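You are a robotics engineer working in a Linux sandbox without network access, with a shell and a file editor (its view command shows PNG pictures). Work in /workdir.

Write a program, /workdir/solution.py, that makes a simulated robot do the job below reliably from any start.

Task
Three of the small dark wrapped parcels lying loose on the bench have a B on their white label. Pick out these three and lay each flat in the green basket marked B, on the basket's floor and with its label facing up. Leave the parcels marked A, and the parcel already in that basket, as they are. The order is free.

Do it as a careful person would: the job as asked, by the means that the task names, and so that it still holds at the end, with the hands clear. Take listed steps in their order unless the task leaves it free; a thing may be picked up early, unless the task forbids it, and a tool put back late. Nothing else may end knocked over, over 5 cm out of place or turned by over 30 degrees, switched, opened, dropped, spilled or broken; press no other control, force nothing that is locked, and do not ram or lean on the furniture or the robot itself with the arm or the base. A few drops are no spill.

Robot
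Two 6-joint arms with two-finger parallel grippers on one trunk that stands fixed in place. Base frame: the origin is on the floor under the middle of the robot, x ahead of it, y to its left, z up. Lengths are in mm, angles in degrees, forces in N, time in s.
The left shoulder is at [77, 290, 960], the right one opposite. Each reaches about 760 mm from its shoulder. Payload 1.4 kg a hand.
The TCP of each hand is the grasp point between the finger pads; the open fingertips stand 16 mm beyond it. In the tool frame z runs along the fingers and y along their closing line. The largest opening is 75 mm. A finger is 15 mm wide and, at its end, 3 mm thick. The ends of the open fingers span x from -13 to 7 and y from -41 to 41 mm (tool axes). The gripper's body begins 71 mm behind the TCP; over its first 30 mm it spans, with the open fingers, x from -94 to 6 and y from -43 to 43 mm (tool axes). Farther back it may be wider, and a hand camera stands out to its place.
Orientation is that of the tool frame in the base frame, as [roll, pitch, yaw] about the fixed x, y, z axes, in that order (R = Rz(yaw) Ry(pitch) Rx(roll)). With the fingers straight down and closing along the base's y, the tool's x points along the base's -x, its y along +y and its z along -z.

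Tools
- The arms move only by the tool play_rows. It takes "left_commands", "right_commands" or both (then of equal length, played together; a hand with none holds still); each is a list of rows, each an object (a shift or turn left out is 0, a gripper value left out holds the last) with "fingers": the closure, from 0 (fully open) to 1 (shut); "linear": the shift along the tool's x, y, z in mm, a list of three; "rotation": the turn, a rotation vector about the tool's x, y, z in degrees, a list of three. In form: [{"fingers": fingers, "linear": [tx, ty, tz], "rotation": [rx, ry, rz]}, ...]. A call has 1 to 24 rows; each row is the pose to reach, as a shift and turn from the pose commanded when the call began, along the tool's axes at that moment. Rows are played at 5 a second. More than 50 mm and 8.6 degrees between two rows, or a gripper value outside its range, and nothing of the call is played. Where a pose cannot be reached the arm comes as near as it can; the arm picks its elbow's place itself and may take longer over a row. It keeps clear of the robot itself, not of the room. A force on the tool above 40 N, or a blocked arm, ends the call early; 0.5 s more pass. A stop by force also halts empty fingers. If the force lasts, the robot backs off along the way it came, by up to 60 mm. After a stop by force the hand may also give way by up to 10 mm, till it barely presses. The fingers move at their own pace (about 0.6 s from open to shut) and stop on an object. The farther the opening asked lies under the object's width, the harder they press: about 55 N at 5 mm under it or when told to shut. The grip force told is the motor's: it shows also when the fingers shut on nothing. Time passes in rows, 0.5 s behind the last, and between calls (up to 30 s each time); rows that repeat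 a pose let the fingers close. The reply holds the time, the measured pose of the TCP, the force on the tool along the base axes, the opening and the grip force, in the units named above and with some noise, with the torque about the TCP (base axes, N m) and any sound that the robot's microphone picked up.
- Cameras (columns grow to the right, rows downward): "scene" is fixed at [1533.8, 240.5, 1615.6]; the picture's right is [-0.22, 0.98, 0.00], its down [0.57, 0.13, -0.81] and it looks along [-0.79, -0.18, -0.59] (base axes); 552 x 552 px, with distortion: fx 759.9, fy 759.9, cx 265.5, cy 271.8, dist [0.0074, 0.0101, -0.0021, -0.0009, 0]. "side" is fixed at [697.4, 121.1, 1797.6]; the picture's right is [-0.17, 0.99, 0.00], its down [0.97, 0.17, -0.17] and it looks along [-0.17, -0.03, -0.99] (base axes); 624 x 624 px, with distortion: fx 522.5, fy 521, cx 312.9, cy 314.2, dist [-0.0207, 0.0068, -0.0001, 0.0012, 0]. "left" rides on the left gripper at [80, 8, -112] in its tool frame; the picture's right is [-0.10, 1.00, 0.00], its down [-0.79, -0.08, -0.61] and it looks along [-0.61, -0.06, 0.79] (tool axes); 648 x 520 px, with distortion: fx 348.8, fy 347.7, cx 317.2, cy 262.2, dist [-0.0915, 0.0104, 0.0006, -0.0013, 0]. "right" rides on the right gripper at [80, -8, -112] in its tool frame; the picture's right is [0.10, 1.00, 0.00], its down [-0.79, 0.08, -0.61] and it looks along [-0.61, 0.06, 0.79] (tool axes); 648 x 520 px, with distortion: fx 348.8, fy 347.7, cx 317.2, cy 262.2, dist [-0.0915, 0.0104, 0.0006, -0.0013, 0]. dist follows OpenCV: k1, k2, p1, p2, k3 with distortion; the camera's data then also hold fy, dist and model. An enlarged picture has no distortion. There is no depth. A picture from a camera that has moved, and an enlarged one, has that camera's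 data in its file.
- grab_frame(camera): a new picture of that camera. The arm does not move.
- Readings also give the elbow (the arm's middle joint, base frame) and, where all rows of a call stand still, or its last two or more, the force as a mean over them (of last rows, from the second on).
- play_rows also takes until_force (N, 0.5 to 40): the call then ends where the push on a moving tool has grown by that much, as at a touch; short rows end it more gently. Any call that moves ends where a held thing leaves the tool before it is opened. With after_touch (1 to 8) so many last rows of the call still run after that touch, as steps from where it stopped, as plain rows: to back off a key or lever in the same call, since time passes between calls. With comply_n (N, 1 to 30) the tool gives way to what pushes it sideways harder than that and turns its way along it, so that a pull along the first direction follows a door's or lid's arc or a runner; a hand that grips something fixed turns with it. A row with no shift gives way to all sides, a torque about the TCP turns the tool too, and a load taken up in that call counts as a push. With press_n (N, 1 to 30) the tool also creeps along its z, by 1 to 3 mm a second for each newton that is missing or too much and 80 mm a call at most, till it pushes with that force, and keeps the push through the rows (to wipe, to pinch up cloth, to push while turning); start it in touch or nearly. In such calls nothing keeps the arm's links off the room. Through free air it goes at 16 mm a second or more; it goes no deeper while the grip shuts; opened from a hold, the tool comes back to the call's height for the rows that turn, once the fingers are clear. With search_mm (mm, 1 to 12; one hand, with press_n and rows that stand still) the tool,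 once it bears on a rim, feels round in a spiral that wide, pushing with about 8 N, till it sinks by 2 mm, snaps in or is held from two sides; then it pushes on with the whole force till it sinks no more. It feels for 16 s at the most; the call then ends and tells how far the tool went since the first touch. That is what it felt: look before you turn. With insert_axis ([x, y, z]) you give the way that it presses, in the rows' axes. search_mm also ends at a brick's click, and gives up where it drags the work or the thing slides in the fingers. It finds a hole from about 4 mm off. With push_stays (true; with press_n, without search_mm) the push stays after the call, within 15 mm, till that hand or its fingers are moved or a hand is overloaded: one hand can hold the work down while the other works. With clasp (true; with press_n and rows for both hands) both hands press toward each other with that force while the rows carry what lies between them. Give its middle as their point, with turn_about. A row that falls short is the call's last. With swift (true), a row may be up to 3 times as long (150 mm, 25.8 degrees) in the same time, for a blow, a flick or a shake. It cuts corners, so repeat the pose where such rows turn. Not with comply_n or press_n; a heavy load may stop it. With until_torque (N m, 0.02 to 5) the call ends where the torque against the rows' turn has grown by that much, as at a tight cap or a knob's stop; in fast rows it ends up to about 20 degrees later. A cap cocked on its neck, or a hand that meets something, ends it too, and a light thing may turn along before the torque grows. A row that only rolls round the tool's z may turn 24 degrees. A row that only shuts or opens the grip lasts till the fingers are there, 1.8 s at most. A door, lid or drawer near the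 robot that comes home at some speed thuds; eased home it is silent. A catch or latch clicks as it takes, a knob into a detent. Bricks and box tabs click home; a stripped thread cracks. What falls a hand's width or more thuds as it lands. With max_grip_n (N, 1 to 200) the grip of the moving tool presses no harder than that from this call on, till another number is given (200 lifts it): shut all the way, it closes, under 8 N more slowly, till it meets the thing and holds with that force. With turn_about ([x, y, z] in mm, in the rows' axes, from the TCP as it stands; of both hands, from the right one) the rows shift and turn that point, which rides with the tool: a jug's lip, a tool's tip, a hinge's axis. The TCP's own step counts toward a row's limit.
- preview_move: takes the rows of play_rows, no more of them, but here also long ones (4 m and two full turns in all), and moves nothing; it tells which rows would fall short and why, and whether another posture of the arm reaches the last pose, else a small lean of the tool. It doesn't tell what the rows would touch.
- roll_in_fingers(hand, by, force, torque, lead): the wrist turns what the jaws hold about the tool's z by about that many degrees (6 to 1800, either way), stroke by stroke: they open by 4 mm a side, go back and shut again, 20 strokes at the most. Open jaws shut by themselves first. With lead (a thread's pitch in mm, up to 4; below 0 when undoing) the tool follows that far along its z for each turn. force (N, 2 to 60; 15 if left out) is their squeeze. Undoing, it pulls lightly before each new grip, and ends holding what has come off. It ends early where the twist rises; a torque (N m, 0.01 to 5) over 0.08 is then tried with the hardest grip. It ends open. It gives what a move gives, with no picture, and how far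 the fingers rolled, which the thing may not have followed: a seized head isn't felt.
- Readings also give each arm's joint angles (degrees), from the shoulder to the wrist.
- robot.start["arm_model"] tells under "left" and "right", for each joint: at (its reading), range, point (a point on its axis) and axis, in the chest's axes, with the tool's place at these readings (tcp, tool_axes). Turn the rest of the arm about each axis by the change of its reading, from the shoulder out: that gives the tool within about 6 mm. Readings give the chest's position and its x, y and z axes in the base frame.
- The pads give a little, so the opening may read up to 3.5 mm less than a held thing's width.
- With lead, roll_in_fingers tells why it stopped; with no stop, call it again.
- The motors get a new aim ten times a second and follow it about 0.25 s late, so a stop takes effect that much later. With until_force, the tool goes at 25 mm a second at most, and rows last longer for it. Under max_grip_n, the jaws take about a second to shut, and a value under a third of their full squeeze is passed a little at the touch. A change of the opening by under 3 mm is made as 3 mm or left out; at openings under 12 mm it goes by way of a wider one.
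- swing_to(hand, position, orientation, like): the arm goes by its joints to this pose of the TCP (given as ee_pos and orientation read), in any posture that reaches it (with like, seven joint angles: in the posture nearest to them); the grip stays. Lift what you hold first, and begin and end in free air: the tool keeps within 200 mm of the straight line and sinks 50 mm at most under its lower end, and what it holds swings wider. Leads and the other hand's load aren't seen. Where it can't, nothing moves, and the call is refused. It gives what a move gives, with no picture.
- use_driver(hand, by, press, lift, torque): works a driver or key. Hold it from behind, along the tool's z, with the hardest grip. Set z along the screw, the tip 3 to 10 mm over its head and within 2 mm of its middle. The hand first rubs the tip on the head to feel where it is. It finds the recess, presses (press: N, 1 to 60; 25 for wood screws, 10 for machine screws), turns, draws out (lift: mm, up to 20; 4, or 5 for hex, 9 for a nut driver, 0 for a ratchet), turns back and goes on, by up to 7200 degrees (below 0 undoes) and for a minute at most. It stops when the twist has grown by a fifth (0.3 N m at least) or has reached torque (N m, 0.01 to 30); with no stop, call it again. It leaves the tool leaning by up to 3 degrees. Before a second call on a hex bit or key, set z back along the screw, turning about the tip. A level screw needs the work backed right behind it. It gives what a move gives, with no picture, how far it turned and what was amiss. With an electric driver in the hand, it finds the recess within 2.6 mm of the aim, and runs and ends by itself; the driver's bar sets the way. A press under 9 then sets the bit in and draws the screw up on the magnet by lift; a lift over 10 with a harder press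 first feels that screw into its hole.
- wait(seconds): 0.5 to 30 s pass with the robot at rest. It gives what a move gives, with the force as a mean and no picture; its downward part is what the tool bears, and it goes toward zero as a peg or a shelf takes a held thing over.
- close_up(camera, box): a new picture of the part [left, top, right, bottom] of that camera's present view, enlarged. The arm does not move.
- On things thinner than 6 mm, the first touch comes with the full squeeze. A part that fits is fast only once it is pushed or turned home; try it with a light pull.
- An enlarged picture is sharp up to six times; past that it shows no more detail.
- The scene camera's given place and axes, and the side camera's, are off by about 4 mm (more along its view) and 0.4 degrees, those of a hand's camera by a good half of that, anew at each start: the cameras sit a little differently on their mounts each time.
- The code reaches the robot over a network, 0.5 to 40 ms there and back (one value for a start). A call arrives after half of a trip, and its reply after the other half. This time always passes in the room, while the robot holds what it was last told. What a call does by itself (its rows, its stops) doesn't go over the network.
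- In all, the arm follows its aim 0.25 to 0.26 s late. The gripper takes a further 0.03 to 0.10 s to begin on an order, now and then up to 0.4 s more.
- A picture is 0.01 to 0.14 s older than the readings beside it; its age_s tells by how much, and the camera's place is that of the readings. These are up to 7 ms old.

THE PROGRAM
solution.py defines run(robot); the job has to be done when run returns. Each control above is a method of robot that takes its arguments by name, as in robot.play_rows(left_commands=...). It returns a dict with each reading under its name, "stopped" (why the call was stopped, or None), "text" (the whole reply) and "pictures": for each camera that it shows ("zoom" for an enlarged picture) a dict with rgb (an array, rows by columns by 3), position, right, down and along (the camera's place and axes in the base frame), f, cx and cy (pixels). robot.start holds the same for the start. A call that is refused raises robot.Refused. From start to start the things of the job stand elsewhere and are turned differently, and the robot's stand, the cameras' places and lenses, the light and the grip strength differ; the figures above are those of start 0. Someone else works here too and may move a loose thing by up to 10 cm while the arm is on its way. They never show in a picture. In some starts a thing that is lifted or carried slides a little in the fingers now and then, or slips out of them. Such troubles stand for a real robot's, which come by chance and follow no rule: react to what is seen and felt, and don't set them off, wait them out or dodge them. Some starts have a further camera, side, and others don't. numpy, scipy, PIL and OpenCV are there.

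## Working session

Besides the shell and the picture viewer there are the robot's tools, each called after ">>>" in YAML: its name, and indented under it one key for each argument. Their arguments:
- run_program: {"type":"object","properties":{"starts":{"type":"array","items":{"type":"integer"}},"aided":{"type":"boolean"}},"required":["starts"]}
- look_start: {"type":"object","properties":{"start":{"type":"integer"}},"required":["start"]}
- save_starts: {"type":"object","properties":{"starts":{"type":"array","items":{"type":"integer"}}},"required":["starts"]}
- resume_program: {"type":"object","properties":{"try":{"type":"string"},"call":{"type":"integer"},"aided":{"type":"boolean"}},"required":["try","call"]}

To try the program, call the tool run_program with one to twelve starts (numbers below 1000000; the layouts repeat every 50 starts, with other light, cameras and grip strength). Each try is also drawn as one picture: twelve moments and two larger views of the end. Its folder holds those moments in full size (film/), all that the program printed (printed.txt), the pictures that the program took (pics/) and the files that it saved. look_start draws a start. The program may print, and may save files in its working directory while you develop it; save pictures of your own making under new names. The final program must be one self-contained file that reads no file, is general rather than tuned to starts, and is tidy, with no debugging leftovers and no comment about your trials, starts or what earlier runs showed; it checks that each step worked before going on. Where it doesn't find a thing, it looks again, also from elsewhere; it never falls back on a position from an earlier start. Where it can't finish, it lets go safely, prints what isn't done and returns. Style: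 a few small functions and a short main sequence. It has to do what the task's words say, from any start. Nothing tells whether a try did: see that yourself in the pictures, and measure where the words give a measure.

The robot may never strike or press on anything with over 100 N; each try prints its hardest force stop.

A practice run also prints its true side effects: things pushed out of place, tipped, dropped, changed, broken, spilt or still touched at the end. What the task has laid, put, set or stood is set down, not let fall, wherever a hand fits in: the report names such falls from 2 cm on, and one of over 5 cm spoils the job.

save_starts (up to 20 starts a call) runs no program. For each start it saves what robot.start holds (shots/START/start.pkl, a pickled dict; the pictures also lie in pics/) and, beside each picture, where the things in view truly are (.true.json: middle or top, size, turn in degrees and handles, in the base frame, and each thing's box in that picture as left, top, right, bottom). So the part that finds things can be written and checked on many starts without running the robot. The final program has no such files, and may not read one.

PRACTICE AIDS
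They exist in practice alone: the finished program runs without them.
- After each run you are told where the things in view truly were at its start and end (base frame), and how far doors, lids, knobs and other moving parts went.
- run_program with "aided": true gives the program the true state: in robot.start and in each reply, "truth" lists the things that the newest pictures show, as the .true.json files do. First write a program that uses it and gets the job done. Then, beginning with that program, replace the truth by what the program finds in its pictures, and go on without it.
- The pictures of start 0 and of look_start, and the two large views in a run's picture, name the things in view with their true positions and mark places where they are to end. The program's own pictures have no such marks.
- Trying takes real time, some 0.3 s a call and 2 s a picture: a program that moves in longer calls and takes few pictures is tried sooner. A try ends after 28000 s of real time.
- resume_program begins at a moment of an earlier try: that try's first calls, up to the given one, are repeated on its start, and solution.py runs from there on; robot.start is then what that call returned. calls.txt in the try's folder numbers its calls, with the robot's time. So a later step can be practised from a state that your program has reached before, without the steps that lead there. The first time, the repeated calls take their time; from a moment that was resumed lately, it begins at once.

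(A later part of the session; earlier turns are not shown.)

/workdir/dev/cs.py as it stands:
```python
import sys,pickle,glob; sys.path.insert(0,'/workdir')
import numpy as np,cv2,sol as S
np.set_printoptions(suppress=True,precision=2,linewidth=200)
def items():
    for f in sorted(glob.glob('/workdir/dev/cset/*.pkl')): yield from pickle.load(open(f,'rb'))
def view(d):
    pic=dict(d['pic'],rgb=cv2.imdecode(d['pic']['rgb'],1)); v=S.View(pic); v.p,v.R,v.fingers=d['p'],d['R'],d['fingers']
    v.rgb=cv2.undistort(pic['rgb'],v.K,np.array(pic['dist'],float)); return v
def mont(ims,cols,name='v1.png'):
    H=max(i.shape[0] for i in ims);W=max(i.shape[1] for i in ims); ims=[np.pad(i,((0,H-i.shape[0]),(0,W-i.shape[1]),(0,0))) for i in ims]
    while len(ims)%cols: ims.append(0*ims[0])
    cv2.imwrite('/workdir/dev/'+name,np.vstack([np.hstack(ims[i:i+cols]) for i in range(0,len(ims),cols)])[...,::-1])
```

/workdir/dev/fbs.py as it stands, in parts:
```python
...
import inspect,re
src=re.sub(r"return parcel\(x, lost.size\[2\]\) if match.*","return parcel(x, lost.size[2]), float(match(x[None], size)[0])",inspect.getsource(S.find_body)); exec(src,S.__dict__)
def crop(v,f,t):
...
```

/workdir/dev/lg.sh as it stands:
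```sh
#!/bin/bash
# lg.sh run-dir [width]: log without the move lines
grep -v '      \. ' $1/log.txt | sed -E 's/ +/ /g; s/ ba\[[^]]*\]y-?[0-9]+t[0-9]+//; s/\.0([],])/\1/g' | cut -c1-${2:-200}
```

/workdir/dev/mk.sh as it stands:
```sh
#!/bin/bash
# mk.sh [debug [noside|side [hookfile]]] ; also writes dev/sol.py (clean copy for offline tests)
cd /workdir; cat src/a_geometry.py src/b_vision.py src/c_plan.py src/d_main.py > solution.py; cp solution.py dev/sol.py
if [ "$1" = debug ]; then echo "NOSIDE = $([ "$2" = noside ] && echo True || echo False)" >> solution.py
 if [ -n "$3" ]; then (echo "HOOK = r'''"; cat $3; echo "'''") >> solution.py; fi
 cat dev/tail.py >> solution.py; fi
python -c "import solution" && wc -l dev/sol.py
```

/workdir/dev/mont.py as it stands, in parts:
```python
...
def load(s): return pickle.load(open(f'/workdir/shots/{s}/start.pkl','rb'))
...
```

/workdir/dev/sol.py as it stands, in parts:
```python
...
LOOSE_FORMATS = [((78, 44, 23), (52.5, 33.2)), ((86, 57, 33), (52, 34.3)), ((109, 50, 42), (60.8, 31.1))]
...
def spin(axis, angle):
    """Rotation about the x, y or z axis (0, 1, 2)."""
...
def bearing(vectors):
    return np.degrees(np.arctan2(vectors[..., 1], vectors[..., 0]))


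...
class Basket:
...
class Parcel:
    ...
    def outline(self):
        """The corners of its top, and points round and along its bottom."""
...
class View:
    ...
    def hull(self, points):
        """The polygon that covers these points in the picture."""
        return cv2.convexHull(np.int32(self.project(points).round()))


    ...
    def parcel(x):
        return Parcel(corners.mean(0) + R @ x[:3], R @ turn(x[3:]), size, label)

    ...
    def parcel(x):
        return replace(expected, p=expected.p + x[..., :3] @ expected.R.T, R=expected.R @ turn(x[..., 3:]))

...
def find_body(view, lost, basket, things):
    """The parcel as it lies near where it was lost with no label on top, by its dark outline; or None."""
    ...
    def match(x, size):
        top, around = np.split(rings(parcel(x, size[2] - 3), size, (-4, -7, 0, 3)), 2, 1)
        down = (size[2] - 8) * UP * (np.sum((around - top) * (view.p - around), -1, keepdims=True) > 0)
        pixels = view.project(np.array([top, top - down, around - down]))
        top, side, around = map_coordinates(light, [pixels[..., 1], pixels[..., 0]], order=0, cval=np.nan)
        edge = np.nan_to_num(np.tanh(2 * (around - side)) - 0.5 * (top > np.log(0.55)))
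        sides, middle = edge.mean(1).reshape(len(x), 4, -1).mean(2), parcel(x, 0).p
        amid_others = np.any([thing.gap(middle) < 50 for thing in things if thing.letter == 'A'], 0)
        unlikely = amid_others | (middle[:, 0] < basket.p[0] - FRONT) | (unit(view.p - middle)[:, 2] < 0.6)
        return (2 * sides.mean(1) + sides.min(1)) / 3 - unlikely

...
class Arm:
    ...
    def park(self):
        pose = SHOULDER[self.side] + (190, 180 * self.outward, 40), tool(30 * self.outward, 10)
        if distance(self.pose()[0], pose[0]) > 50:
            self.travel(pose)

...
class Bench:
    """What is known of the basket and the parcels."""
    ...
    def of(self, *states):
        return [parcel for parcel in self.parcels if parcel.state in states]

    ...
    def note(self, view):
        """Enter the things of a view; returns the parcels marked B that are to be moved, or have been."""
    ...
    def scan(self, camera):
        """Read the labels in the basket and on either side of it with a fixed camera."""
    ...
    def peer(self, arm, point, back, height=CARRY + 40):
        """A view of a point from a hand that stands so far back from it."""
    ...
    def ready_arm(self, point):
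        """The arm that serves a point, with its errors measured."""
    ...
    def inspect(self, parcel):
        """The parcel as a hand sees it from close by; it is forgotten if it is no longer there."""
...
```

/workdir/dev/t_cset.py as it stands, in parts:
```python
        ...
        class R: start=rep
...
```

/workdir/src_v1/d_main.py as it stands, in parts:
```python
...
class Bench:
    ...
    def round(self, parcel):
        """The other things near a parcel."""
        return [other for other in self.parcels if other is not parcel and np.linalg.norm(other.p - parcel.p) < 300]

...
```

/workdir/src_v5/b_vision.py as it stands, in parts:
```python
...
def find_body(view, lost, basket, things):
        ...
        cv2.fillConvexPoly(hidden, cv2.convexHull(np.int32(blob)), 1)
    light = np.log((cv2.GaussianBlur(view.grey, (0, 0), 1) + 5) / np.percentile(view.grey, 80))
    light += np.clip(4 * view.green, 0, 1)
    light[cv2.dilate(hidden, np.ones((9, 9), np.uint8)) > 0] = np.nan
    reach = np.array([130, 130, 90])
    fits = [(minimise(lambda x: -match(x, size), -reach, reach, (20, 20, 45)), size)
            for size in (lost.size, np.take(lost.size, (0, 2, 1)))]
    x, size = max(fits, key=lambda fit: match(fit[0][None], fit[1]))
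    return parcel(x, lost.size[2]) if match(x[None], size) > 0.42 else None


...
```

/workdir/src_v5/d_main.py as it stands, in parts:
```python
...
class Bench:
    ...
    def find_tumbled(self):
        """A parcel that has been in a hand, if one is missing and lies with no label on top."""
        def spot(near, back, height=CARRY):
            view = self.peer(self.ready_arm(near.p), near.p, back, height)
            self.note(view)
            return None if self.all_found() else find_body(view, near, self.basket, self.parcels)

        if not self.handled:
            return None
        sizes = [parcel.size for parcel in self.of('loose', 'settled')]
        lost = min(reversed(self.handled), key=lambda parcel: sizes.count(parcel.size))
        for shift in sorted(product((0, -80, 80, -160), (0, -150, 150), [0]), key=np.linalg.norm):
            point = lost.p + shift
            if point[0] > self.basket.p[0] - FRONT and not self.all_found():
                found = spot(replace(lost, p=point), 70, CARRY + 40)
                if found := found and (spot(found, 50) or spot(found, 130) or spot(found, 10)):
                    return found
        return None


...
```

View /workdir/dev/v1.png

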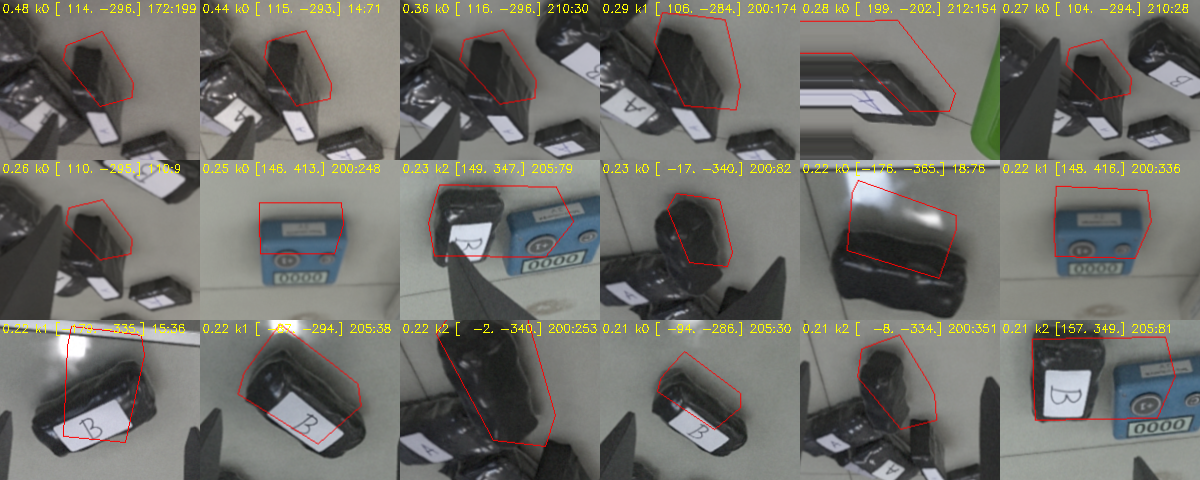

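```bash
cd /workdir && sed -i 's/if match(x\[None\], size) > 0.42 else None/if match(x[None], size) > 0.3 else None/' src/b_vision.py && dev/mk.sh debug noside; rm -f runs/025*/log.pkl runs/026*/log.pkl; df -h /workdir | tail -1
```

```text
1279 dev/sol.py
/dev/vda        252G  6.1G   76G   8% /
```

>>> run_program:
  starts: [200]
  aided: true

```text
start 200: the program ran to its end; ended at 237 s after 154 calls; force stops 0; side effects: none; picture: runs/028_start200/film.png
truly, at the start (base frame, mm): 8 by 4 by 2 cm boxed parcel middle [511.0, 343.0, 762.0], turned 163.0 degrees; basket middle [640.0, -20.0, 800.0], turned -90.0 degrees; 9 by 6 by 3 cm bundled parcel middle [696.0, 297.0, 767.0], turned -115.0 degrees; 11 by 5 by 4 cm bundled parcel middle [480.0, -337.0, 771.0], turned 144.0 degrees; unsealed soft mailer middle [570.0, 568.0, 765.0], turned -90.0 degrees
truly, at the end (base frame, mm): 8 by 4 by 2 cm boxed parcel middle [568.0, 29.0, 765.0], turned 167.0 degrees; basket middle [640.0, -20.0, 800.0], turned -90.0 degrees; 9 by 6 by 3 cm bundled parcel middle [547.0, -45.0, 770.0], turned 179.0 degrees; 11 by 5 by 4 cm bundled parcel middle [623.0, -61.0, 775.0], turned -96.0 degrees; unsealed soft mailer middle [570.0, 568.0, 765.0], turned -90.0 degrees
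truly, parts that move: parcel counter add key slides from 0 (shut) to 2 (open) mm: -0 at the start, -0 to -0 on the way, -0 at the end; parcel counter clear key slides from 0 (shut) to 2 (open) mm: -0 at the start, -0 to -0 on the way, -0 at the end; label printer print key slides from 0 (shut) to 2 (open) mm: -0 at the start, -0 to -0 on the way, -0 at the end; label printer power key slides from 0 (shut) to 2 (open) mm: -0 at the start, -0 to -0 on the way, -0 at the end; label printer lid turns from 0 (shut) to 105 (open) degrees: -0 at the start, -0 to -0 on the way, -0 at the end; top pedestal drawer slides from 0 (shut) to 455 (open) mm: 0 at the start, 0 to 0 on the way, 0 at the end; parcel scale tare button slides from 0 (shut) to 2 (open) mm: -0 at the start, -0 to -0 on the way, -0 at the end
Trying again: the parcel is not under the hand.
Trying again: a parcel is not where it was.
Trying again: the parcel slipped out.
All parcels marked B lie flat and label up in the basket.
```

```bash
cd /workdir && cat > dev/h8.py <<'E'
# test harness for resume_program: the long parcel has slipped before the run begins
_bi = Bench.__init__
def _init(self, robot):
    _bi(self, robot); self.camera_errors = {'scene': None}
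    for arm in self.arms: arm.park()
    self.scan('scene')
    if not self.of('resident'): self.note(self.peer(self.ready_arm(self.basket.p), self.basket.p, 120))
    self.handled.append(Parcel(np.array([578., -201, 911]), np.eye(3), *LOOSE_FORMATS[2]))
Bench.__init__ = _init
ROUNDS = 12
E
dev/mk.sh debug side dev/h8.py
```

```text
1279 dev/sol.py
```

>>> resume_program:
  try: "027_start200"
  call: 31
  aided: true

```text
start 200: the program ran to its end; ended at 705 s after 359 calls; force stops 0; side effects: none; picture: runs/029_start200/film.png
truly, at the start (base frame, mm): 8 by 4 by 2 cm boxed parcel middle [511.0, 343.0, 762.0], turned 163.0 degrees; basket middle [640.0, -20.0, 800.0], turned -90.0 degrees; 9 by 6 by 3 cm bundled parcel middle [696.0, 297.0, 767.0], turned -115.0 degrees; 11 by 5 by 4 cm bundled parcel middle [480.0, -337.0, 771.0], turned 144.0 degrees; unsealed soft mailer middle [570.0, 568.0, 765.0], turned -90.0 degrees
truly, at the end (base frame, mm): 8 by 4 by 2 cm boxed parcel middle [558.0, -61.0, 765.0], turned 174.0 degrees; basket middle [641.0, -19.0, 800.0], turned -90.0 degrees; 9 by 6 by 3 cm bundled parcel middle [565.0, 8.0, 770.0], turned -177.0 degrees; 11 by 5 by 4 cm bundled parcel middle [637.0, -52.0, 775.0], turned -108.0 degrees; unsealed soft mailer middle [570.0, 568.0, 765.0], turned -90.0 degrees
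truly, parts that move: parcel counter add key slides from 0 (shut) to 2 (open) mm: -0 at the start, -0 to -0 on the way, -0 at the end; parcel counter clear key slides from 0 (shut) to 2 (open) mm: -0 at the start, -0 to -0 on the way, -0 at the end; label printer print key slides from 0 (shut) to 2 (open) mm: -0 at the start, -0 to -0 on the way, -0 at the end; label printer power key slides from 0 (shut) to 2 (open) mm: -0 at the start, -0 to -0 on the way, -0 at the end; label printer lid turns from 0 (shut) to 105 (open) degrees: -0 at the start, -0 to -0 on the way, -0 at the end; top pedestal drawer slides from 0 (shut) to 455 (open) mm: 0 at the start, 0 to 0 on the way, 0 at the end; parcel scale tare button slides from 0 (shut) to 2 (open) mm: -0 at the start, -0 to -0 on the way, -0 at the end
Trying again: the fingers did not get down beside the parcel.
Trying again: the parcel slipped out.
All parcels marked B lie flat and label up in the basket.
```

```bash
cd /workdir; dev/lg.sh runs/029_start200 600 | grep -E 'find_body|!!|turn_over|plan_s|pick|place|plan_layout' | sed -E 's/8 \[[^]]*\]y-?[0-9]+t[0-9]+ 9 \[[^]]*\]y-?[0-9]+t[0-9]+//' | cut -c1-150
```

```text
 57 168 find_body NONE 
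 59 171 find_body NONE 
 61 174 find_body NONE 
 63 176 find_body <tumbled 109 [ 645.6 -372.8 792. ] y-1 t0> 
 65 179 find_body NONE 
 67 181 find_body <tumbled 109 [ 644.6 -376.6 792. ] y-1 t0> 
 78 198 pick  11[641, -371, 898]y-174t115 11[788, -375, 779]y-143t18 11[832, -414, 763]y-133t0 8 [892, -234, 761]y-56t0 [12s]
 78 198 plan_spot [ -8.4 -295.1 -115.7 -65. 0. ] 
 89 214 place [ 616.3 -351.4 847.4] <released 109 [ 633.1 -316.1 796. ] y64 t0>  11[622, -335, 805]y-138t89 11[788, -375, 779]y-143t18 11[832, -414, 7
 89 214 turn_over  11[622, -335, 805]y-138t89 11[788, -375, 779]y-143t18 11[832, -414, 763]y-133t0 8 [892, -234, 761]y-56t0 8 [1033, -292, 763]y-145t0
 139 329 find_body <tumbled 109 [ 694.6 -340.4 792. ] y24 t0> 
 141 332 find_body NONE 
 143 334 find_body <tumbled 109 [ 694. -341.9 792. ] y34 t0> 
 154 349 !! pick the fingers did not get down beside the parcel  11[590, -363, 775]y-139t90 11[788, -375, 779]y-143t18 11[832, -414, 763]y-133t0 8 [89
 154 349 !! turn_over the fingers did not get down beside the parcel  11[590, -363, 775]y-139t90 11[788, -375, 779]y-143t18 11[832, -414, 763]y-133t0 
 204 463 find_body <tumbled 109 [ 577.9 -367.1 792. ] y42 t0> 
 206 465 find_body <tumbled 109 [ 576.4 -368.1 792. ] y41 t0> 
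 218 483 pick  11[598, -367, 903]y-140t88 11[788, -375, 779]y-143t18 11[832, -414, 763]y-133t0 8 [892, -234, 761]y-56t0 [12s]
 218 483 plan_spot [ -2.1 -260.2 -4.2 48. 50. ] 
 226 497 place [ 599.5 -286.7 785.2] <released 109 [ 639.5 -281.2 796. ] y-4 t0>  11[650, -288, 777]y172t38 11[788, -375, 779]y-143t18 11[832, -414, 7
 226 497 turn_over  11[650, -288, 777]y172t38 11[788, -375, 779]y-143t18 11[832, -414, 763]y-133t0 8 [892, -234, 761]y-56t0 8 [1033, -292, 763]y-145t0
 236 510 plan_layout cost 4.1 grasp 0.9 [ 636.7 -309.4 777.4] [-8.4 30. 0. ] open 75.0 slot [ -2.5 -39.9 85.3 30. -19.1] 
 247 530 !! pick the parcel slipped out  11[655, -302, 771]y173t0 11[788, -375, 779]y-143t18 11[832, -414, 763]y-133t0 8 [892, -234, 761]y-56t0 8 [103
 247 530 !! handle_next the parcel slipped out  11[655, -302, 771]y173t0 11[788, -375, 779]y-143t18 11[832, -414, 763]y-133t0 8 [892, -234, 761]y-56t0
 259 546 plan_layout cost 3.7 grasp 0.8 [ 634.2 -305.1 778.3] [-6.9 25. 0. ] open 75.0 slot [ -4.5 -36.8 75.1 24.7 -19.1] [3s]
 270 565 pick  11[652, -301, 895]y172t9 11[788, -375, 779]y-143t18 11[832, -414, 763]y-133t0 8 [892, -234, 761]y-56t0 8 [1033, -292, 763]y-145t0 [12s]
 282 580 place [628.8 -69.6 790.8] <released 109 [637.2 -57.8 796. ] y76 t0>  11[637, -53, 775]y-107t0 8 [892, -234, 761]y-56t0 11[788, -375, 779]y-14
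 289 592 plan_layout cost 1.5 grasp 0.3 [498.3 344.3 774.5] [-17.6 25. 0. ] open 70.0 slot [-90.5 -38.9 -6.1 27. -16. ] 
 301 611 pick  11[636, -53, 775]y-108t0 [14s]
 309 622 place [541.8 -56.9 780.4] <released 78 [551.2 -59.8 777. ] y-6 t0>  11[637, -52, 775]y-108t0 8 [892, -234, 761]y-56t0 11[788, -375, 779]y-143
 316 634 plan_slide [693.6 300. 799.9] -> [560.8 309.8 799.9] [ 92.7 5. -31.1] 
 332 666 plan_layout cost 1.0 grasp 0.7 [549. 300.3 775.9] [65.3 25. 0. ] open 75.0 slot [-81.9 28.3 2.5 25.1 -8.3] 
 344 684 pick  11[637, -52, 775]y-108t0 [12s]
 354 696 place [555.1 10.2 776.9] <released 86 [559.8 7.4 787. ] y2 t0>  11[637, -52, 775]y-108t0 8 [892, -234, 761]y-56t0 11[788, -375, 779]y-143t18 
```

```bash
cd /workdir/dev && OMP_NUM_THREADS=1 python t_cset.py; grep ' survey ' ../runs/029_start200/log.txt | sed -E 's/.*others//; s/\|.*//' | head -3; cat > t_c8.py <<'E'
from cs import *
import inspect,re
src=re.sub(r"return parcel\(x, lost.size\[2\]\) if match.*","return parcel(x, lost.size[2]), match(x[None], size), SIDES[-1]",inspect.getsource(S.find_body)).replace("        amid_others =","        SIDES[:]=[sides]\n        amid_others =")
S.SIDES=[]; exec(src,S.__dict__)
D=pickle.load(open('cset/029_start200.pkl','rb')); ims=[]
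for d in D:
    if d['call'] in (57,59,63,65,67,139,141,143,204,206):
        v=view(d); basket=S.Basket(np.r_[d['B'],0],S.spin(2,0))
        things=[S.Parcel(np.r_[p,797.],S.spin(2,y),(100,70,47),None,'other','A') for p,y in (((858,-306),0),((825,-377),40),((741,-454),-62))]
        f,m,s=S.find_body(v,S.Parcel(np.array([694 if d['call'] in(141,143) else 616,-345,780.]),np.eye(3),*S.LOOSE_FORMATS[2]),basket,things); print(d['call'],f.p,S.bearing(f.R[:,0]).round(),m,s)
        im=(255*(v.rgb/255)**.7).astype(np.uint8); cv2.polylines(im,[v.hull(f.outline())],True,(255,0,0))
        if d['call'] in(139,141,143): cv2.polylines(im,[v.hull(S.Parcel(np.array([694.3,-341,792]),S.spin(2,29),(109,50,42)).outline())],True,(0,255,255))
        im=im[:280,100:420].copy(); cv2.putText(im,str(d['call']),(2,12),0,.45,(255,255,0)); ims.append(im)
mont(ims,5)
E
OMP_NUM_THREADS=1 python t_c8.py
```

```text
028_start200 13; 029_start200 60;  [(825, -377), (828, 392), (827, -375), (743, -454), (815, -603)] 
 [(778, -386), (810, -598), (825, -377), (830, 394), (743, -455), (826, -376), (815, -604)] 
 [(805, -599), (778, -386), (822, -381), (825, -377), (829, 395), (825, -375), (746, -459), (814, -603)] 
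57 [ 637.64 -366.3   792.  ] 6.0 [0.42] [[0.37 0.25 0.65 0.77]]
59 [ 635.85 -369.4   792.  ] 3.0 [0.34] [[0.29 0.14 0.61 0.7 ]]
63 [ 646.8  -374.57  792.  ] -2.0 [0.44] [[0.38 0.28 0.62 0.78]]
65 [ 658.4  -375.07  792.  ] 0.0 [0.26] [[0.37 0.08 0.5  0.47]]
67 [ 645.52 -374.57  792.  ] 0.0 [0.37] [[0.44 0.14 0.56 0.78]]
139 [ 694.69 -344.44  792.  ] 20.0 [0.35] [[0.33 0.18 0.66 0.56]]
141 [ 643.58 -366.15  792.  ] 41.0 [0.19] [[0.31 0.66 0.17 0.  ]]
143 [ 695.05 -348.7   792.  ] 28.0 [0.32] [[0.14 0.13 0.78 0.58]]
204 [ 578.63 -367.97  792.  ] 43.0 [0.44] [[0.67 0.93 0.29 0.25]]
206 [ 576.25 -368.33  792.  ] 41.0 [0.66] [[0.7  0.93 0.57 0.63]]
```

View /workdir/dev/v1.png

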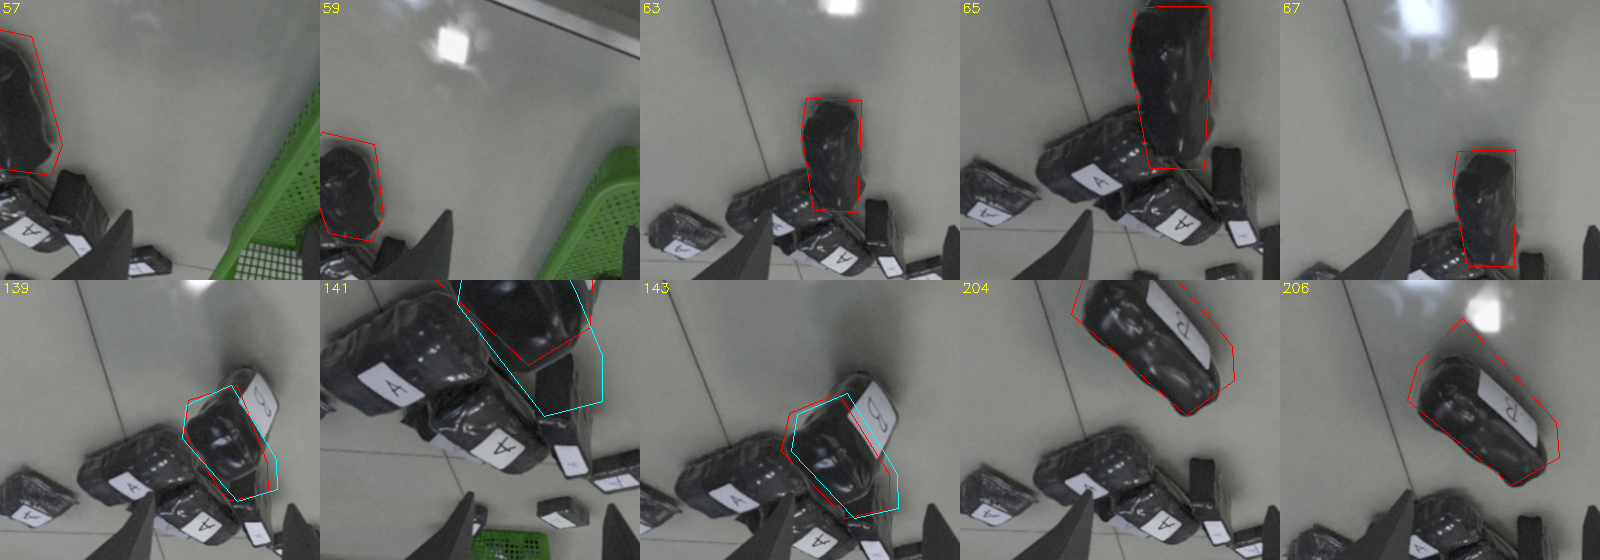

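```bash
cd /workdir && sed -i 's/(spot(found, 50) or spot(found, 130) or spot(found, 10))/(spot(found, 90) or spot(found, 140) or spot(found, 30))/' src/d_main.py && dev/mk.sh debug side dev/h5.py
```

```text
1279 dev/sol.py
```

>>> run_program:
  starts: [250,251,253,255,258,259,264,266,268,271]
  aided: true

```text
start 250: the program ran to its end; ended at 558 s after 315 calls; force stops 0; side effects: none; picture: runs/030_start250/film.png
truly, at the start (base frame, mm): 8 by 4 by 2 cm boxed parcel middle [511.0, 343.0, 762.0], turned 163.0 degrees; basket middle [640.0, -20.0, 800.0], turned -90.0 degrees; 9 by 6 by 3 cm bundled parcel middle [696.0, 297.0, 767.0], turned -115.0 degrees; 11 by 5 by 4 cm bundled parcel middle [480.0, -337.0, 771.0], turned 144.0 degrees; unsealed soft mailer middle [570.0, 568.0, 765.0], turned -90.0 degrees
truly, at the end (base frame, mm): 8 by 4 by 2 cm boxed parcel middle [564.0, -64.0, 765.0], turned 176.0 degrees; basket middle [640.0, -20.0, 800.0], turned -90.0 degrees; 9 by 6 by 3 cm bundled parcel middle [563.0, 9.0, 770.0], turned -179.0 degrees; 11 by 5 by 4 cm bundled parcel middle [635.0, -41.0, 775.0], turned -101.0 degrees; unsealed soft mailer middle [570.0, 568.0, 765.0], turned -90.0 degrees
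truly, parts that move: parcel counter add key slides from 0 (shut) to 2 (open) mm: -0 at the start, -0 to -0 on the way, -0 at the end; parcel counter clear key slides from 0 (shut) to 2 (open) mm: -0 at the start, -0 to -0 on the way, -0 at the end; label printer lid turns from 0 (shut) to 105 (open) degrees: -0 at the start, -0 to -0 on the way, -0 at the end; label printer print key slides from 0 (shut) to 2 (open) mm: -0 at the start, -0 to -0 on the way, -0 at the end; label printer power key slides from 0 (shut) to 2 (open) mm: -0 at the start, -0 to -0 on the way, -0 at the end; top pedestal drawer slides from 0 (shut) to 455 (open) mm: 0 at the start, 0 to 0 on the way, 0 at the end; parcel scale tare button slides from 0 (shut) to 2 (open) mm: -0 at the start, -0 to -0 on the way, -0 at the end
Trying again: the parcel slipped out.
Trying again: the parcel slipped out.
All parcels marked B lie flat and label up in the basket.

start 251: the program ran to its end; ended at 327 s after 205 calls; force stops 0; side effects: none; picture: runs/030_start251/film.png
truly, at the start (base frame, mm): 8 by 4 by 2 cm boxed parcel middle [407.0, 265.0, 762.0], turned -14.0 degrees; basket middle [590.0, -20.0, 800.0], turned -90.0 degrees; 9 by 6 by 3 cm bundled parcel middle [539.0, 249.0, 767.0], turned -24.0 degrees; 11 by 5 by 4 cm bundled parcel middle [561.0, -227.0, 771.0], turned 53.0 degrees; 13 by 7 by 5 cm bundled parcel middle [675.0, 16.0, 778.0], turned -90.0 degrees
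truly, at the end (base frame, mm): 8 by 4 by 2 cm boxed parcel middle [509.0, -86.0, 765.0], turned -9.0 degrees; basket middle [591.0, -19.0, 800.0], turned -90.0 degrees; 9 by 6 by 3 cm bundled parcel middle [519.0, 21.0, 770.0], turned -94.0 degrees; 11 by 5 by 4 cm bundled parcel middle [593.0, -50.0, 775.0], turned 88.0 degrees; unsealed soft mailer middle [520.0, 568.0, 765.0], turned -90.0 degrees
truly, parts that move: parcel counter add key slides from 0 (shut) to 2 (open) mm: -0 at the start, -0 to -0 on the way, -0 at the end; parcel counter clear key slides from 0 (shut) to 2 (open) mm: -0 at the start, -0 to -0 on the way, -0 at the end; label printer print key slides from 0 (shut) to 2 (open) mm: -0 at the start, -0 to -0 on the way, -0 at the end; label printer power key slides from 0 (shut) to 2 (open) mm: -0 at the start, -0 to -0 on the way, -0 at the end; label printer lid turns from 0 (shut) to 105 (open) degrees: -0 at the start, -0 to -0 on the way, -0 at the end
Trying again: the parcel slipped out.
All parcels marked B lie flat and label up in the basket.

start 253: the program ran to its end; ended at 273 s after 155 calls; force stops 0; side effects: none; picture: runs/030_start253/film.png
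truly, at the start (base frame, mm): 8 by 4 by 2 cm boxed parcel middle [498.0, 396.0, 762.0], turned 91.0 degrees; basket middle [640.0, 30.0, 800.0], turned -90.0 degrees; 9 by 6 by 3 cm bundled parcel middle [695.0, 233.0, 767.0], turned 84.0 degrees; 11 by 5 by 4 cm bundled parcel middle [537.0, -229.0, 771.0], turned -115.0 degrees; unsealed soft mailer middle [570.0, 618.0, 765.0], turned -90.0 degrees
truly, at the end (base frame, mm): 8 by 4 by 2 cm boxed parcel middle [555.0, 66.0, 765.0], turned 9.0 degrees; basket middle [640.0, 30.0, 800.0], turned -90.0 degrees; 9 by 6 by 3 cm bundled parcel middle [642.0, 66.0, 770.0], turned 97.0 degrees; 11 by 5 by 4 cm bundled parcel middle [571.0, -15.0, 775.0], turned 176.0 degrees; unsealed soft mailer middle [570.0, 618.0, 765.0], turned -90.0 degrees
truly, parts that move: parcel counter add key slides from 0 (shut) to 2 (open) mm: -0 at the start, -0 to -0 on the way, -0 at the end; parcel counter clear key slides from 0 (shut) to 2 (open) mm: -0 at the start, -0 to -0 on the way, -0 at the end; top pedestal drawer slides from 0 (shut) to 455 (open) mm: 0 at the start, 0 to 0 on the way, 0 at the end; label printer print key slides from 0 (shut) to 2 (open) mm: -0 at the start, -0 to -0 on the way, -0 at the end; label printer lid turns from 0 (shut) to 105 (open) degrees: -0 at the start, -0 to -0 on the way, -0 at the end; label printer power key slides from 0 (shut) to 2 (open) mm: -0 at the start, -0 to -0 on the way, -0 at the end; parcel scale tare button slides from 0 (shut) to 2 (open) mm: -0 at the start, -0 to -0 on the way, -0 at the end
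Trying again: the parcel slipped out.
All parcels marked B lie flat and label up in the basket.

start 255: the program ran to its end; ended at 496 s after 303 calls; force stops 0; side effects: none; picture: runs/030_start255/film.png
truly, at the start (base frame, mm): 8 by 4 by 2 cm boxed parcel middle [368.0, 265.0, 762.0], turned 82.0 degrees; basket middle [540.0, -70.0, 800.0], turned -90.0 degrees; 9 by 6 by 3 cm bundled parcel middle [652.0, 173.0, 767.0], turned -15.0 degrees; 11 by 5 by 4 cm bundled parcel middle [490.0, -362.0, 771.0], turned 45.0 degrees; 13 by 7 by 5 cm bundled parcel middle [625.0, -34.0, 778.0], turned -90.0 degrees
truly, at the end (base frame, mm): 8 by 4 by 2 cm boxed parcel middle [458.0, -134.0, 765.0], turned -8.0 degrees; basket middle [540.0, -70.0, 800.0], turned -90.0 degrees; 9 by 6 by 3 cm bundled parcel middle [471.0, -29.0, 770.0], turned 97.0 degrees; 11 by 5 by 4 cm bundled parcel middle [535.0, -104.0, 775.0], turned 87.0 degrees; unsealed soft mailer middle [470.0, 518.0, 765.0], turned -90.0 degrees; 13 by 6 by 4 cm bundled parcel middle [626.0, -491.0, 772.0], turned -62.0 degrees
truly, parts that move: parcel counter add key slides from 0 (shut) to 2 (open) mm: -0 at the start, -0 to -0 on the way, -0 at the end; parcel counter clear key slides from 0 (shut) to 2 (open) mm: -0 at the start, -0 to -0 on the way, -0 at the end; parcel scale tare button slides from 0 (shut) to 2 (open) mm: -0 at the start, -0 to -0 on the way, -0 at the end; label printer lid turns from 0 (shut) to 105 (open) degrees: -0 at the start, -0 to -0 on the way, -0 at the end; label printer power key slides from 0 (shut) to 2 (open) mm: -0 at the start, -0 to -0 on the way, -0 at the end; bag sealer time dial turns from -60 (shut) to 60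 (open) degrees: -60 at the start, -60 to -60 on the way, -60 at the end; label printer print key slides from 0 (shut) to 2 (open) mm: -0 at the start, -0 to -0 on the way, -0 at the end; top pedestal drawer slides from 0 (shut) to 455 (open) mm: 0 at the start, 0 to 0 on the way, 0 at the end
Trying again: the parcel slipped out.
Trying again: the parcel slipped out.
Trying again: the parcel slipped out.
All parcels marked B lie flat and label up in the basket.

start 258: the program ran to its end; ended at 421 s after 241 calls; force stops 0; side effects: inbound parcel on the floor; inbound parcel was dropped, not set down; picture: runs/030_start258/film.png
truly, at the start (base frame, mm): 8 by 4 by 2 cm boxed parcel middle [445.0, 236.0, 762.0], turned -3.0 degrees; basket middle [640.0, -70.0, 800.0], turned -90.0 degrees; 9 by 6 by 3 cm bundled parcel middle [585.0, 173.0, 767.0], turned -177.0 degrees; 11 by 5 by 4 cm bundled parcel middle [555.0, -409.0, 771.0], turned 121.0 degrees; unsealed soft mailer middle [570.0, 518.0, 765.0], turned -90.0 degrees
truly, at the end (base frame, mm): 8 by 4 by 2 cm boxed parcel middle [564.0, -34.0, 765.0], turned -7.0 degrees; basket middle [640.0, -70.0, 800.0], turned -90.0 degrees; 11 by 5 by 4 cm bundled parcel middle [647.0, -118.0, 775.0], turned -97.0 degrees; unsealed soft mailer middle [570.0, 518.0, 765.0], turned -90.0 degrees
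truly, parts that move: parcel counter add key slides from 0 (shut) to 2 (open) mm: -0 at the start, -0 to -0 on the way, -0 at the end; parcel counter clear key slides from 0 (shut) to 2 (open) mm: -0 at the start, -0 to -0 on the way, -0 at the end; label printer print key slides from 0 (shut) to 2 (open) mm: -0 at the start, -0 to -0 on the way, -0 at the end; label printer power key slides from 0 (shut) to 2 (open) mm: -0 at the start, -0 to -0 on the way, -0 at the end; label printer lid turns from 0 (shut) to 105 (open) degrees: -0 at the start, -0 to -0 on the way, -0 at the end
Trying again: the parcel is not under the hand.
Trying again: a parcel is not where it was.
Trying again: the parcel slipped out.
Not done: 1 of the parcels marked B not seen flat and label up in the basket.

start 259: the program ran to its end; ended at 793 s after 418 calls; force stops 0; side effects: parcel tipped; parcel was dropped, not set down; picture: runs/030_start259/film.png
truly, at the start (base frame, mm): 8 by 4 by 2 cm boxed parcel middle [535.0, 309.0, 762.0], turned 107.0 degrees; basket middle [640.0, -20.0, 800.0], turned -90.0 degrees; 9 by 6 by 3 cm bundled parcel middle [695.0, 207.0, 767.0], turned -85.0 degrees; 11 by 5 by 4 cm bundled parcel middle [570.0, -357.0, 771.0], turned 87.0 degrees
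truly, at the end (base frame, mm): 8 by 4 by 2 cm boxed parcel middle [890.0, 333.0, 762.0], turned -160.0 degrees; basket middle [640.0, -20.0, 800.0], turned -90.0 degrees; 9 by 6 by 3 cm bundled parcel middle [565.0, 17.0, 770.0], turned 3.0 degrees; 11 by 5 by 4 cm bundled parcel middle [638.0, -55.0, 775.0], turned -107.0 degrees; unsealed soft mailer middle [570.0, 568.0, 765.0], turned -90.0 degrees
truly, parts that move: parcel counter add key slides from 0 (shut) to 2 (open) mm: -0 at the start, -0 to -0 on the way, -0 at the end; parcel counter clear key slides from 0 (shut) to 2 (open) mm: -0 at the start, -0 to -0 on the way, -0 at the end; label printer power key slides from 0 (shut) to 2 (open) mm: -0 at the start, -0 to -0 on the way, -0 at the end; top pedestal drawer slides from 0 (shut) to 455 (open) mm: 0 at the start, 0 to 0 on the way, 0 at the end; label printer lid turns from 0 (shut) to 105 (open) degrees: -0 at the start, -0 to -0 on the way, -0 at the end; label printer print key slides from 0 (shut) to 2 (open) mm: -0 at the start, -0 to -0 on the way, -0 at the end; parcel scale tare button slides from 0 (shut) to 2 (open) mm: -0 at the start, -0 to -0 on the way, -0 at the end
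Trying again: the parcel is not under the hand.
Trying again: a parcel is not where it was.
Trying again: the parcel slipped out.
Trying again: the parcel slipped out.
Not done: 1 of the parcels marked B not seen flat and label up in the basket.

start 264: the program ran to its end; ended at 260 s after 166 calls; force stops 0; side effects: none; picture: runs/030_start264/film.png
truly, at the start (base frame, mm): 8 by 4 by 2 cm boxed parcel middle [401.0, 199.0, 762.0], turned 97.0 degrees; basket middle [590.0, -20.0, 800.0], turned -90.0 degrees; 9 by 6 by 3 cm bundled parcel middle [572.0, 332.0, 767.0], turned 69.0 degrees; 11 by 5 by 4 cm bundled parcel middle [573.0, -338.0, 771.0], turned -102.0 degrees
truly, at the end (base frame, mm): 8 by 4 by 2 cm boxed parcel middle [508.0, -78.0, 765.0], turned 173.0 degrees; basket middle [590.0, -21.0, 800.0], turned -90.0 degrees; 9 by 6 by 3 cm bundled parcel middle [513.0, 14.0, 770.0], turned 178.0 degrees; 11 by 5 by 4 cm bundled parcel middle [588.0, -48.0, 775.0], turned 85.0 degrees; unsealed soft mailer middle [520.0, 568.0, 765.0], turned -90.0 degrees
truly, parts that move: parcel counter add key slides from 0 (shut) to 2 (open) mm: -0 at the start, -0 to -0 on the way, -0 at the end; parcel counter clear key slides from 0 (shut) to 2 (open) mm: -0 at the start, -0 to -0 on the way, -0 at the end; label printer print key slides from 0 (shut) to 2 (open) mm: -0 at the start, -0 to -0 on the way, -0 at the end; label printer power key slides from 0 (shut) to 2 (open) mm: -0 at the start, -0 to -0 on the way, -0 at the end; label printer lid turns from 0 (shut) to 105 (open) degrees: -0 at the start, -0 to -0 on the way, -0 at the end; parcel scale tare button slides from 0 (shut) to 2 (open) mm: -0 at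 the start, -0 to -0 on the way, -0 at the end
Trying again: the parcel is not under the hand.
Trying again: a parcel is not where it was.
Trying again: the parcel slipped out.
All parcels marked B lie flat and label up in the basket.

start 266: the program ran to its end; ended at 504 s after 289 calls; force stops 0; side effects: none; picture: runs/030_start266/film.png
truly, at the start (base frame, mm): 8 by 4 by 2 cm boxed parcel middle [464.0, 260.0, 762.0], turned 78.0 degrees; basket middle [590.0, -70.0, 800.0], turned -90.0 degrees; 9 by 6 by 3 cm bundled parcel middle [616.0, 287.0, 767.0], turned 89.0 degrees; 11 by 5 by 4 cm bundled parcel middle [544.0, -302.0, 771.0], turned 136.0 degrees; unsealed soft mailer middle [520.0, 518.0, 765.0], turned -90.0 degrees; 13 by 7 by 5 cm bundled parcel middle [675.0, -34.0, 778.0], turned -90.0 degrees
truly, at the end (base frame, mm): 8 by 4 by 2 cm boxed parcel middle [513.0, -38.0, 765.0], turned -178.0 degrees; basket middle [590.0, -70.0, 800.0], turned -90.0 degrees; 9 by 6 by 3 cm bundled parcel middle [508.0, -125.0, 770.0], turned 175.0 degrees; 11 by 5 by 4 cm bundled parcel middle [590.0, -89.0, 775.0], turned -88.0 degrees; unsealed soft mailer middle [520.0, 518.0, 765.0], turned -90.0 degrees
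truly, parts that move: parcel counter add key slides from 0 (shut) to 2 (open) mm: -0 at the start, -0 to -0 on the way, -0 at the end; parcel counter clear key slides from 0 (shut) to 2 (open) mm: -0 at the start, -0 to -0 on the way, -0 at the end; label printer print key slides from 0 (shut) to 2 (open) mm: -0 at the start, -0 to -0 on the way, -0 at the end; label printer power key slides from 0 (shut) to 2 (open) mm: -0 at the start, -0 to -0 on the way, -0 at the end; label printer lid turns from 0 (shut) to 105 (open) degrees: -0 at the start, -0 to -0 on the way, -0 at the end; parcel scale tare button slides from 0 (shut) to 2 (open) mm: -0 at the start, -0 to -0 on the way, -0 at the end; top pedestal drawer slides from 0 (shut) to 455 (open) mm: 0 at the start, 0 to 0 on the way, 0 at the end
Trying again: the parcel slipped out.
All parcels marked B lie flat and label up in the basket.

start 268: the program ran to its end; ended at 403 s after 222 calls; force stops 0; side effects: none; picture: runs/030_start268/film.png
truly, at the start (base frame, mm): 8 by 4 by 2 cm boxed parcel middle [568.0, 221.0, 762.0], turned 157.0 degrees; basket middle [640.0, -20.0, 800.0], turned -90.0 degrees; 9 by 6 by 3 cm bundled parcel middle [716.0, 271.0, 767.0], turned 136.0 degrees; 11 by 5 by 4 cm bundled parcel middle [498.0, -317.0, 771.0], turned 65.0 degrees; unsealed soft mailer middle [570.0, 568.0, 765.0], turned -90.0 degrees
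truly, at the end (base frame, mm): 8 by 4 by 2 cm boxed parcel middle [579.0, -81.0, 765.0], turned -173.0 degrees; basket middle [640.0, -20.0, 800.0], turned -90.0 degrees; 9 by 6 by 3 cm bundled parcel middle [566.0, 14.0, 770.0], turned -180.0 degrees; 11 by 5 by 4 cm bundled parcel middle [643.0, -50.0, 775.0], turned 91.0 degrees; unsealed soft mailer middle [569.0, 568.0, 765.0], turned -90.0 degrees
truly, parts that move: parcel counter add key slides from 0 (shut) to 2 (open) mm: -0 at the start, -0 to -0 on the way, -0 at the end; parcel counter clear key slides from 0 (shut) to 2 (open) mm: -0 at the start, -0 to -0 on the way, -0 at the end; label printer print key slides from 0 (shut) to 2 (open) mm: -0 at the start, -0 to -0 on the way, -0 at the end; label printer power key slides from 0 (shut) to 2 (open) mm: -0 at the start, -0 to -0 on the way, -0 at the end; label printer lid turns from 0 (shut) to 105 (open) degrees: -0 at the start, -0 to -0 on the way, -0 at the end; parcel scale tare button slides from 0 (shut) to 2 (open) mm: -0 at the start, -0 to -0 on the way, -0 at the end; bag sealer arm turns from -22 (shut) to 0 (open) degrees: -22 at the start, -22 to -22 on the way, -22 at the end; bag sealer time dial turns from -60 (shut) to 60 (open) degrees: -60 at the start, -60 to -60 on the way, -60 at the end
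Trying again: the parcel slipped out.
All parcels marked B lie flat and label up in the basket.

start 271: the program ran to its end; ended at 225 s after 146 calls; force stops 0; side effects: none; picture: runs/030_start271/film.png
truly, at the start (base frame, mm): 8 by 4 by 2 cm boxed parcel middle [463.0, 206.0, 762.0], turned 96.0 degrees; basket middle [540.0, -20.0, 800.0], turned -90.0 degrees; 9 by 6 by 3 cm bundled parcel middle [586.0, 283.0, 767.0], turned 158.0 degrees; 11 by 5 by 4 cm bundled parcel middle [371.0, -278.0, 771.0], turned 125.0 degrees; 13 by 7 by 5 cm bundled parcel middle [625.0, 16.0, 778.0], turned -90.0 degrees; unsealed soft mailer middle [470.0, 568.0, 765.0], turned -90.0 degrees; parcel counter add key middle [699.0, 374.0, 781.0], slid to -0.0 (shut 0.0, open 2.0)
truly, at the end (base frame, mm): 8 by 4 by 2 cm boxed parcel middle [471.0, 20.0, 765.0], turned 104.0 degrees; basket middle [540.0, -20.0, 800.0], turned -90.0 degrees; 9 by 6 by 3 cm bundled parcel middle [466.0, -69.0, 770.0], turned 177.0 degrees; 11 by 5 by 4 cm bundled parcel middle [540.0, -62.0, 775.0], turned -92.0 degrees; unsealed soft mailer middle [470.0, 568.0, 765.0], turned -90.0 degrees; 13 by 6 by 4 cm bundled parcel middle [626.0, -441.0, 772.0], turned -62.0 degrees
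truly, parts that move: parcel counter add key slides from 0 (shut) to 2 (open) mm: -0 at the start, -0 to -0 on the way, -0 at the end; parcel counter clear key slides from 0 (shut) to 2 (open) mm: -0 at the start, -0 to -0 on the way, -0 at the end; label printer print key slides from 0 (shut) to 2 (open) mm: -0 at the start, -0 to -0 on the way, -0 at the end; label printer lid turns from 0 (shut) to 105 (open) degrees: -0 at the start, -0 to -0 on the way, -0 at the end; label printer power key slides from 0 (shut) to 2 (open) mm: -0 at the start, -0 to -0 on the way, -0 at the end; parcel scale tare button slides from 0 (shut) to 2 (open) mm: -0 at the start, -0 to -0 on the way, -0 at the end
Trying again: the parcel slipped out.
All parcels marked B lie flat and label up in the basket.
```

```bash
cd /workdir; for s in 258 259; do echo == $s; dev/lg.sh runs/030_start$s 600 | grep -E 'DROP|find_body <|!! (pick|place|slide)|turn_over|plan_s| pick | place | slide ' | cut -c1-170; done
```

```text
== 258
 31 46 pick 8 [445, 236, 762]y-3t0 9 [585, 173, 767]y-177t0 11[560, -410, 896]y121t2 11[788, -425, 779]y-143t18 11[832, -464, 763]y-133t0 8 [892, -284, 761]y-56t0 [14s]
 41 61 place [ 642.2 -114.6 785.6] <released 109 [ 644.4 -106.6 796. ] y84 t0> 8 [445, 236, 762]y-3t0 9 [585, 173, 767]y-177t0 11[650, -118, 775]y-97t0 8 [892, -284, 761]
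 53 81 !! pick the parcel is not under the hand 8 [445, 236, 762]y-3t0 9 [525, 172, 767]y-177t0 11[647, -118, 775]y-97t0
 74 106 pick 8 [445, 236, 762]y-3t0 9 [575, 172, 907]y-177t1 11[647, -118, 775]y-97t0 [13s]
 78 116 DROP 2 [-109.9 302.5 905. ] 8 [445, 236, 762]y-3t0 9 [338, 178, 17]y84t0 11[647, -118, 775]y-97t0
 161 270 pick 8 [527, 235, 906]y-4t1 11[647, -118, 775]y-97t0 [12s]
 169 280 place [550.1 -25.7 775.1] <released 78 [555.9 -26.7 777. ] y-7 t0> 8 [564, -35, 765]y-6t0 11[647, -118, 775]y-97t0 8 [892, -284, 761]y-56t0 [11s]
== 259
 30 44 !! pick the parcel is not under the hand 8 [535, 309, 762]y107t0 9 [695, 207, 767]y-85t0 11[566, -410, 771]y87t0 11[788, -375, 779]y-143t18 11[832, -414, 763]y-133
 51 79 pick 8 [535, 309, 762]y107t0 9 [695, 207, 767]y-85t0 11[559, -406, 901]y87t14 11[788, -375, 779]y-143t18 11[832, -414, 763]y-133t0 8 [892, -234, 761]y-56t0 [17s]
 61 95 place [626.7 -72. 790.4] <released 109 [630.2 -68.9 796. ] y77 t0> 8 [535, 309, 762]y107t0 9 [695, 207, 767]y-85t0 11[640, -55, 775]y-105t0 8 [892, -234, 761]y-56t
 78 127 pick 8 [526, 306, 899]y107t4 9 [695, 207, 767]y-85t0 11[638, -55, 775]y-107t0 [15s]
 82 138 DROP 2 [-68.2 329.9 905. ] 8 [890, 333, 762]y-160t180 9 [695, 207, 767]y-85t0 11[638, -55, 775]y-107t0
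 155 282 plan_slide [688.7 201.2 799. ] -> [557.3 237.6 799. ] [ 85.2 5. -31.8] 
 168 310 slide 8 [890, 333, 762]y-160t180 9 [550, 243, 767]y-88t0 11[638, -55, 775]y-107t0 [20s]
 253 472 !! pick the parcel slipped out 8 [890, 333, 762]y-160t180 9 [543, 256, 767]y-95t0 11[638, -55, 775]y-107t0
 337 636 pick 8 [890, 333, 762]y-160t180 9 [563, 256, 895]y-95t14 11[638, -55, 775]y-107t0 [13s]
 346 649 place [546.8 8.2 777.4] <released 86 [558.9 11.5 787. ] y3 t0> 8 [890, 333, 762]y-160t180 9 [565, 17, 770]y3t0 11[638, -55, 775]y-107t0 8 [892, -234, 761]y-56t0 
```

```bash
cd /workdir && dev/mk.sh && rm -rf src_v6 && cp -r src src_v6 && (python -m pyflakes solution.py 2>/dev/null || true); python - <<'E'
import ast,re
s=open('/workdir/solution.py').read(); t=ast.parse(s)
names=[n.name for n in ast.walk(t) if isinstance(n,(ast.FunctionDef,ast.ClassDef))]+[x.id for n in t.body if isinstance(n,ast.Assign) for tg in n.targets for x in ast.walk(tg) if isinstance(x,ast.Name)]+[a.asname or a.name for n in t.body if isinstance(n,(ast.Import,ast.ImportFrom)) for a in n.names]
print('unused',[n for n in set(names) if len(re.findall(r'\b'+n+r'\b',s))<2])
print('longest line',max(map(len,s.split('\n'))),'longest fn',sorted(((n.end_lineno-n.lineno,n.name) for n in ast.walk(t) if isinstance(n,ast.FunctionDef)))[-4:])
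E
grep -n -i -E 'truth|pickle|open\(|debug|trial |start [0-9]|sleep|\.wait' solution.py; grep -n 'print' solution.py; md5sum solution.py
```

```text
1279 dev/sol.py
unused ['run']
longest line 109 longest fn [(25, 'fit_outline'), (25, 'note'), (30, 'find_body'), (33, 'plan_layout')]
605:        trial = np.clip(x + spread * rng.normal(size=x.shape), low, high)
1270:            print(f'Trying again: {setback}.')
1277:        print(f'Not done: {missing} of the parcels marked B not seen flat and label up in the basket.')
1279:        print('All parcels marked B lie flat and label up in the basket.')
c3f3aba88e747d0faede6661f37a4295  solution.py
```

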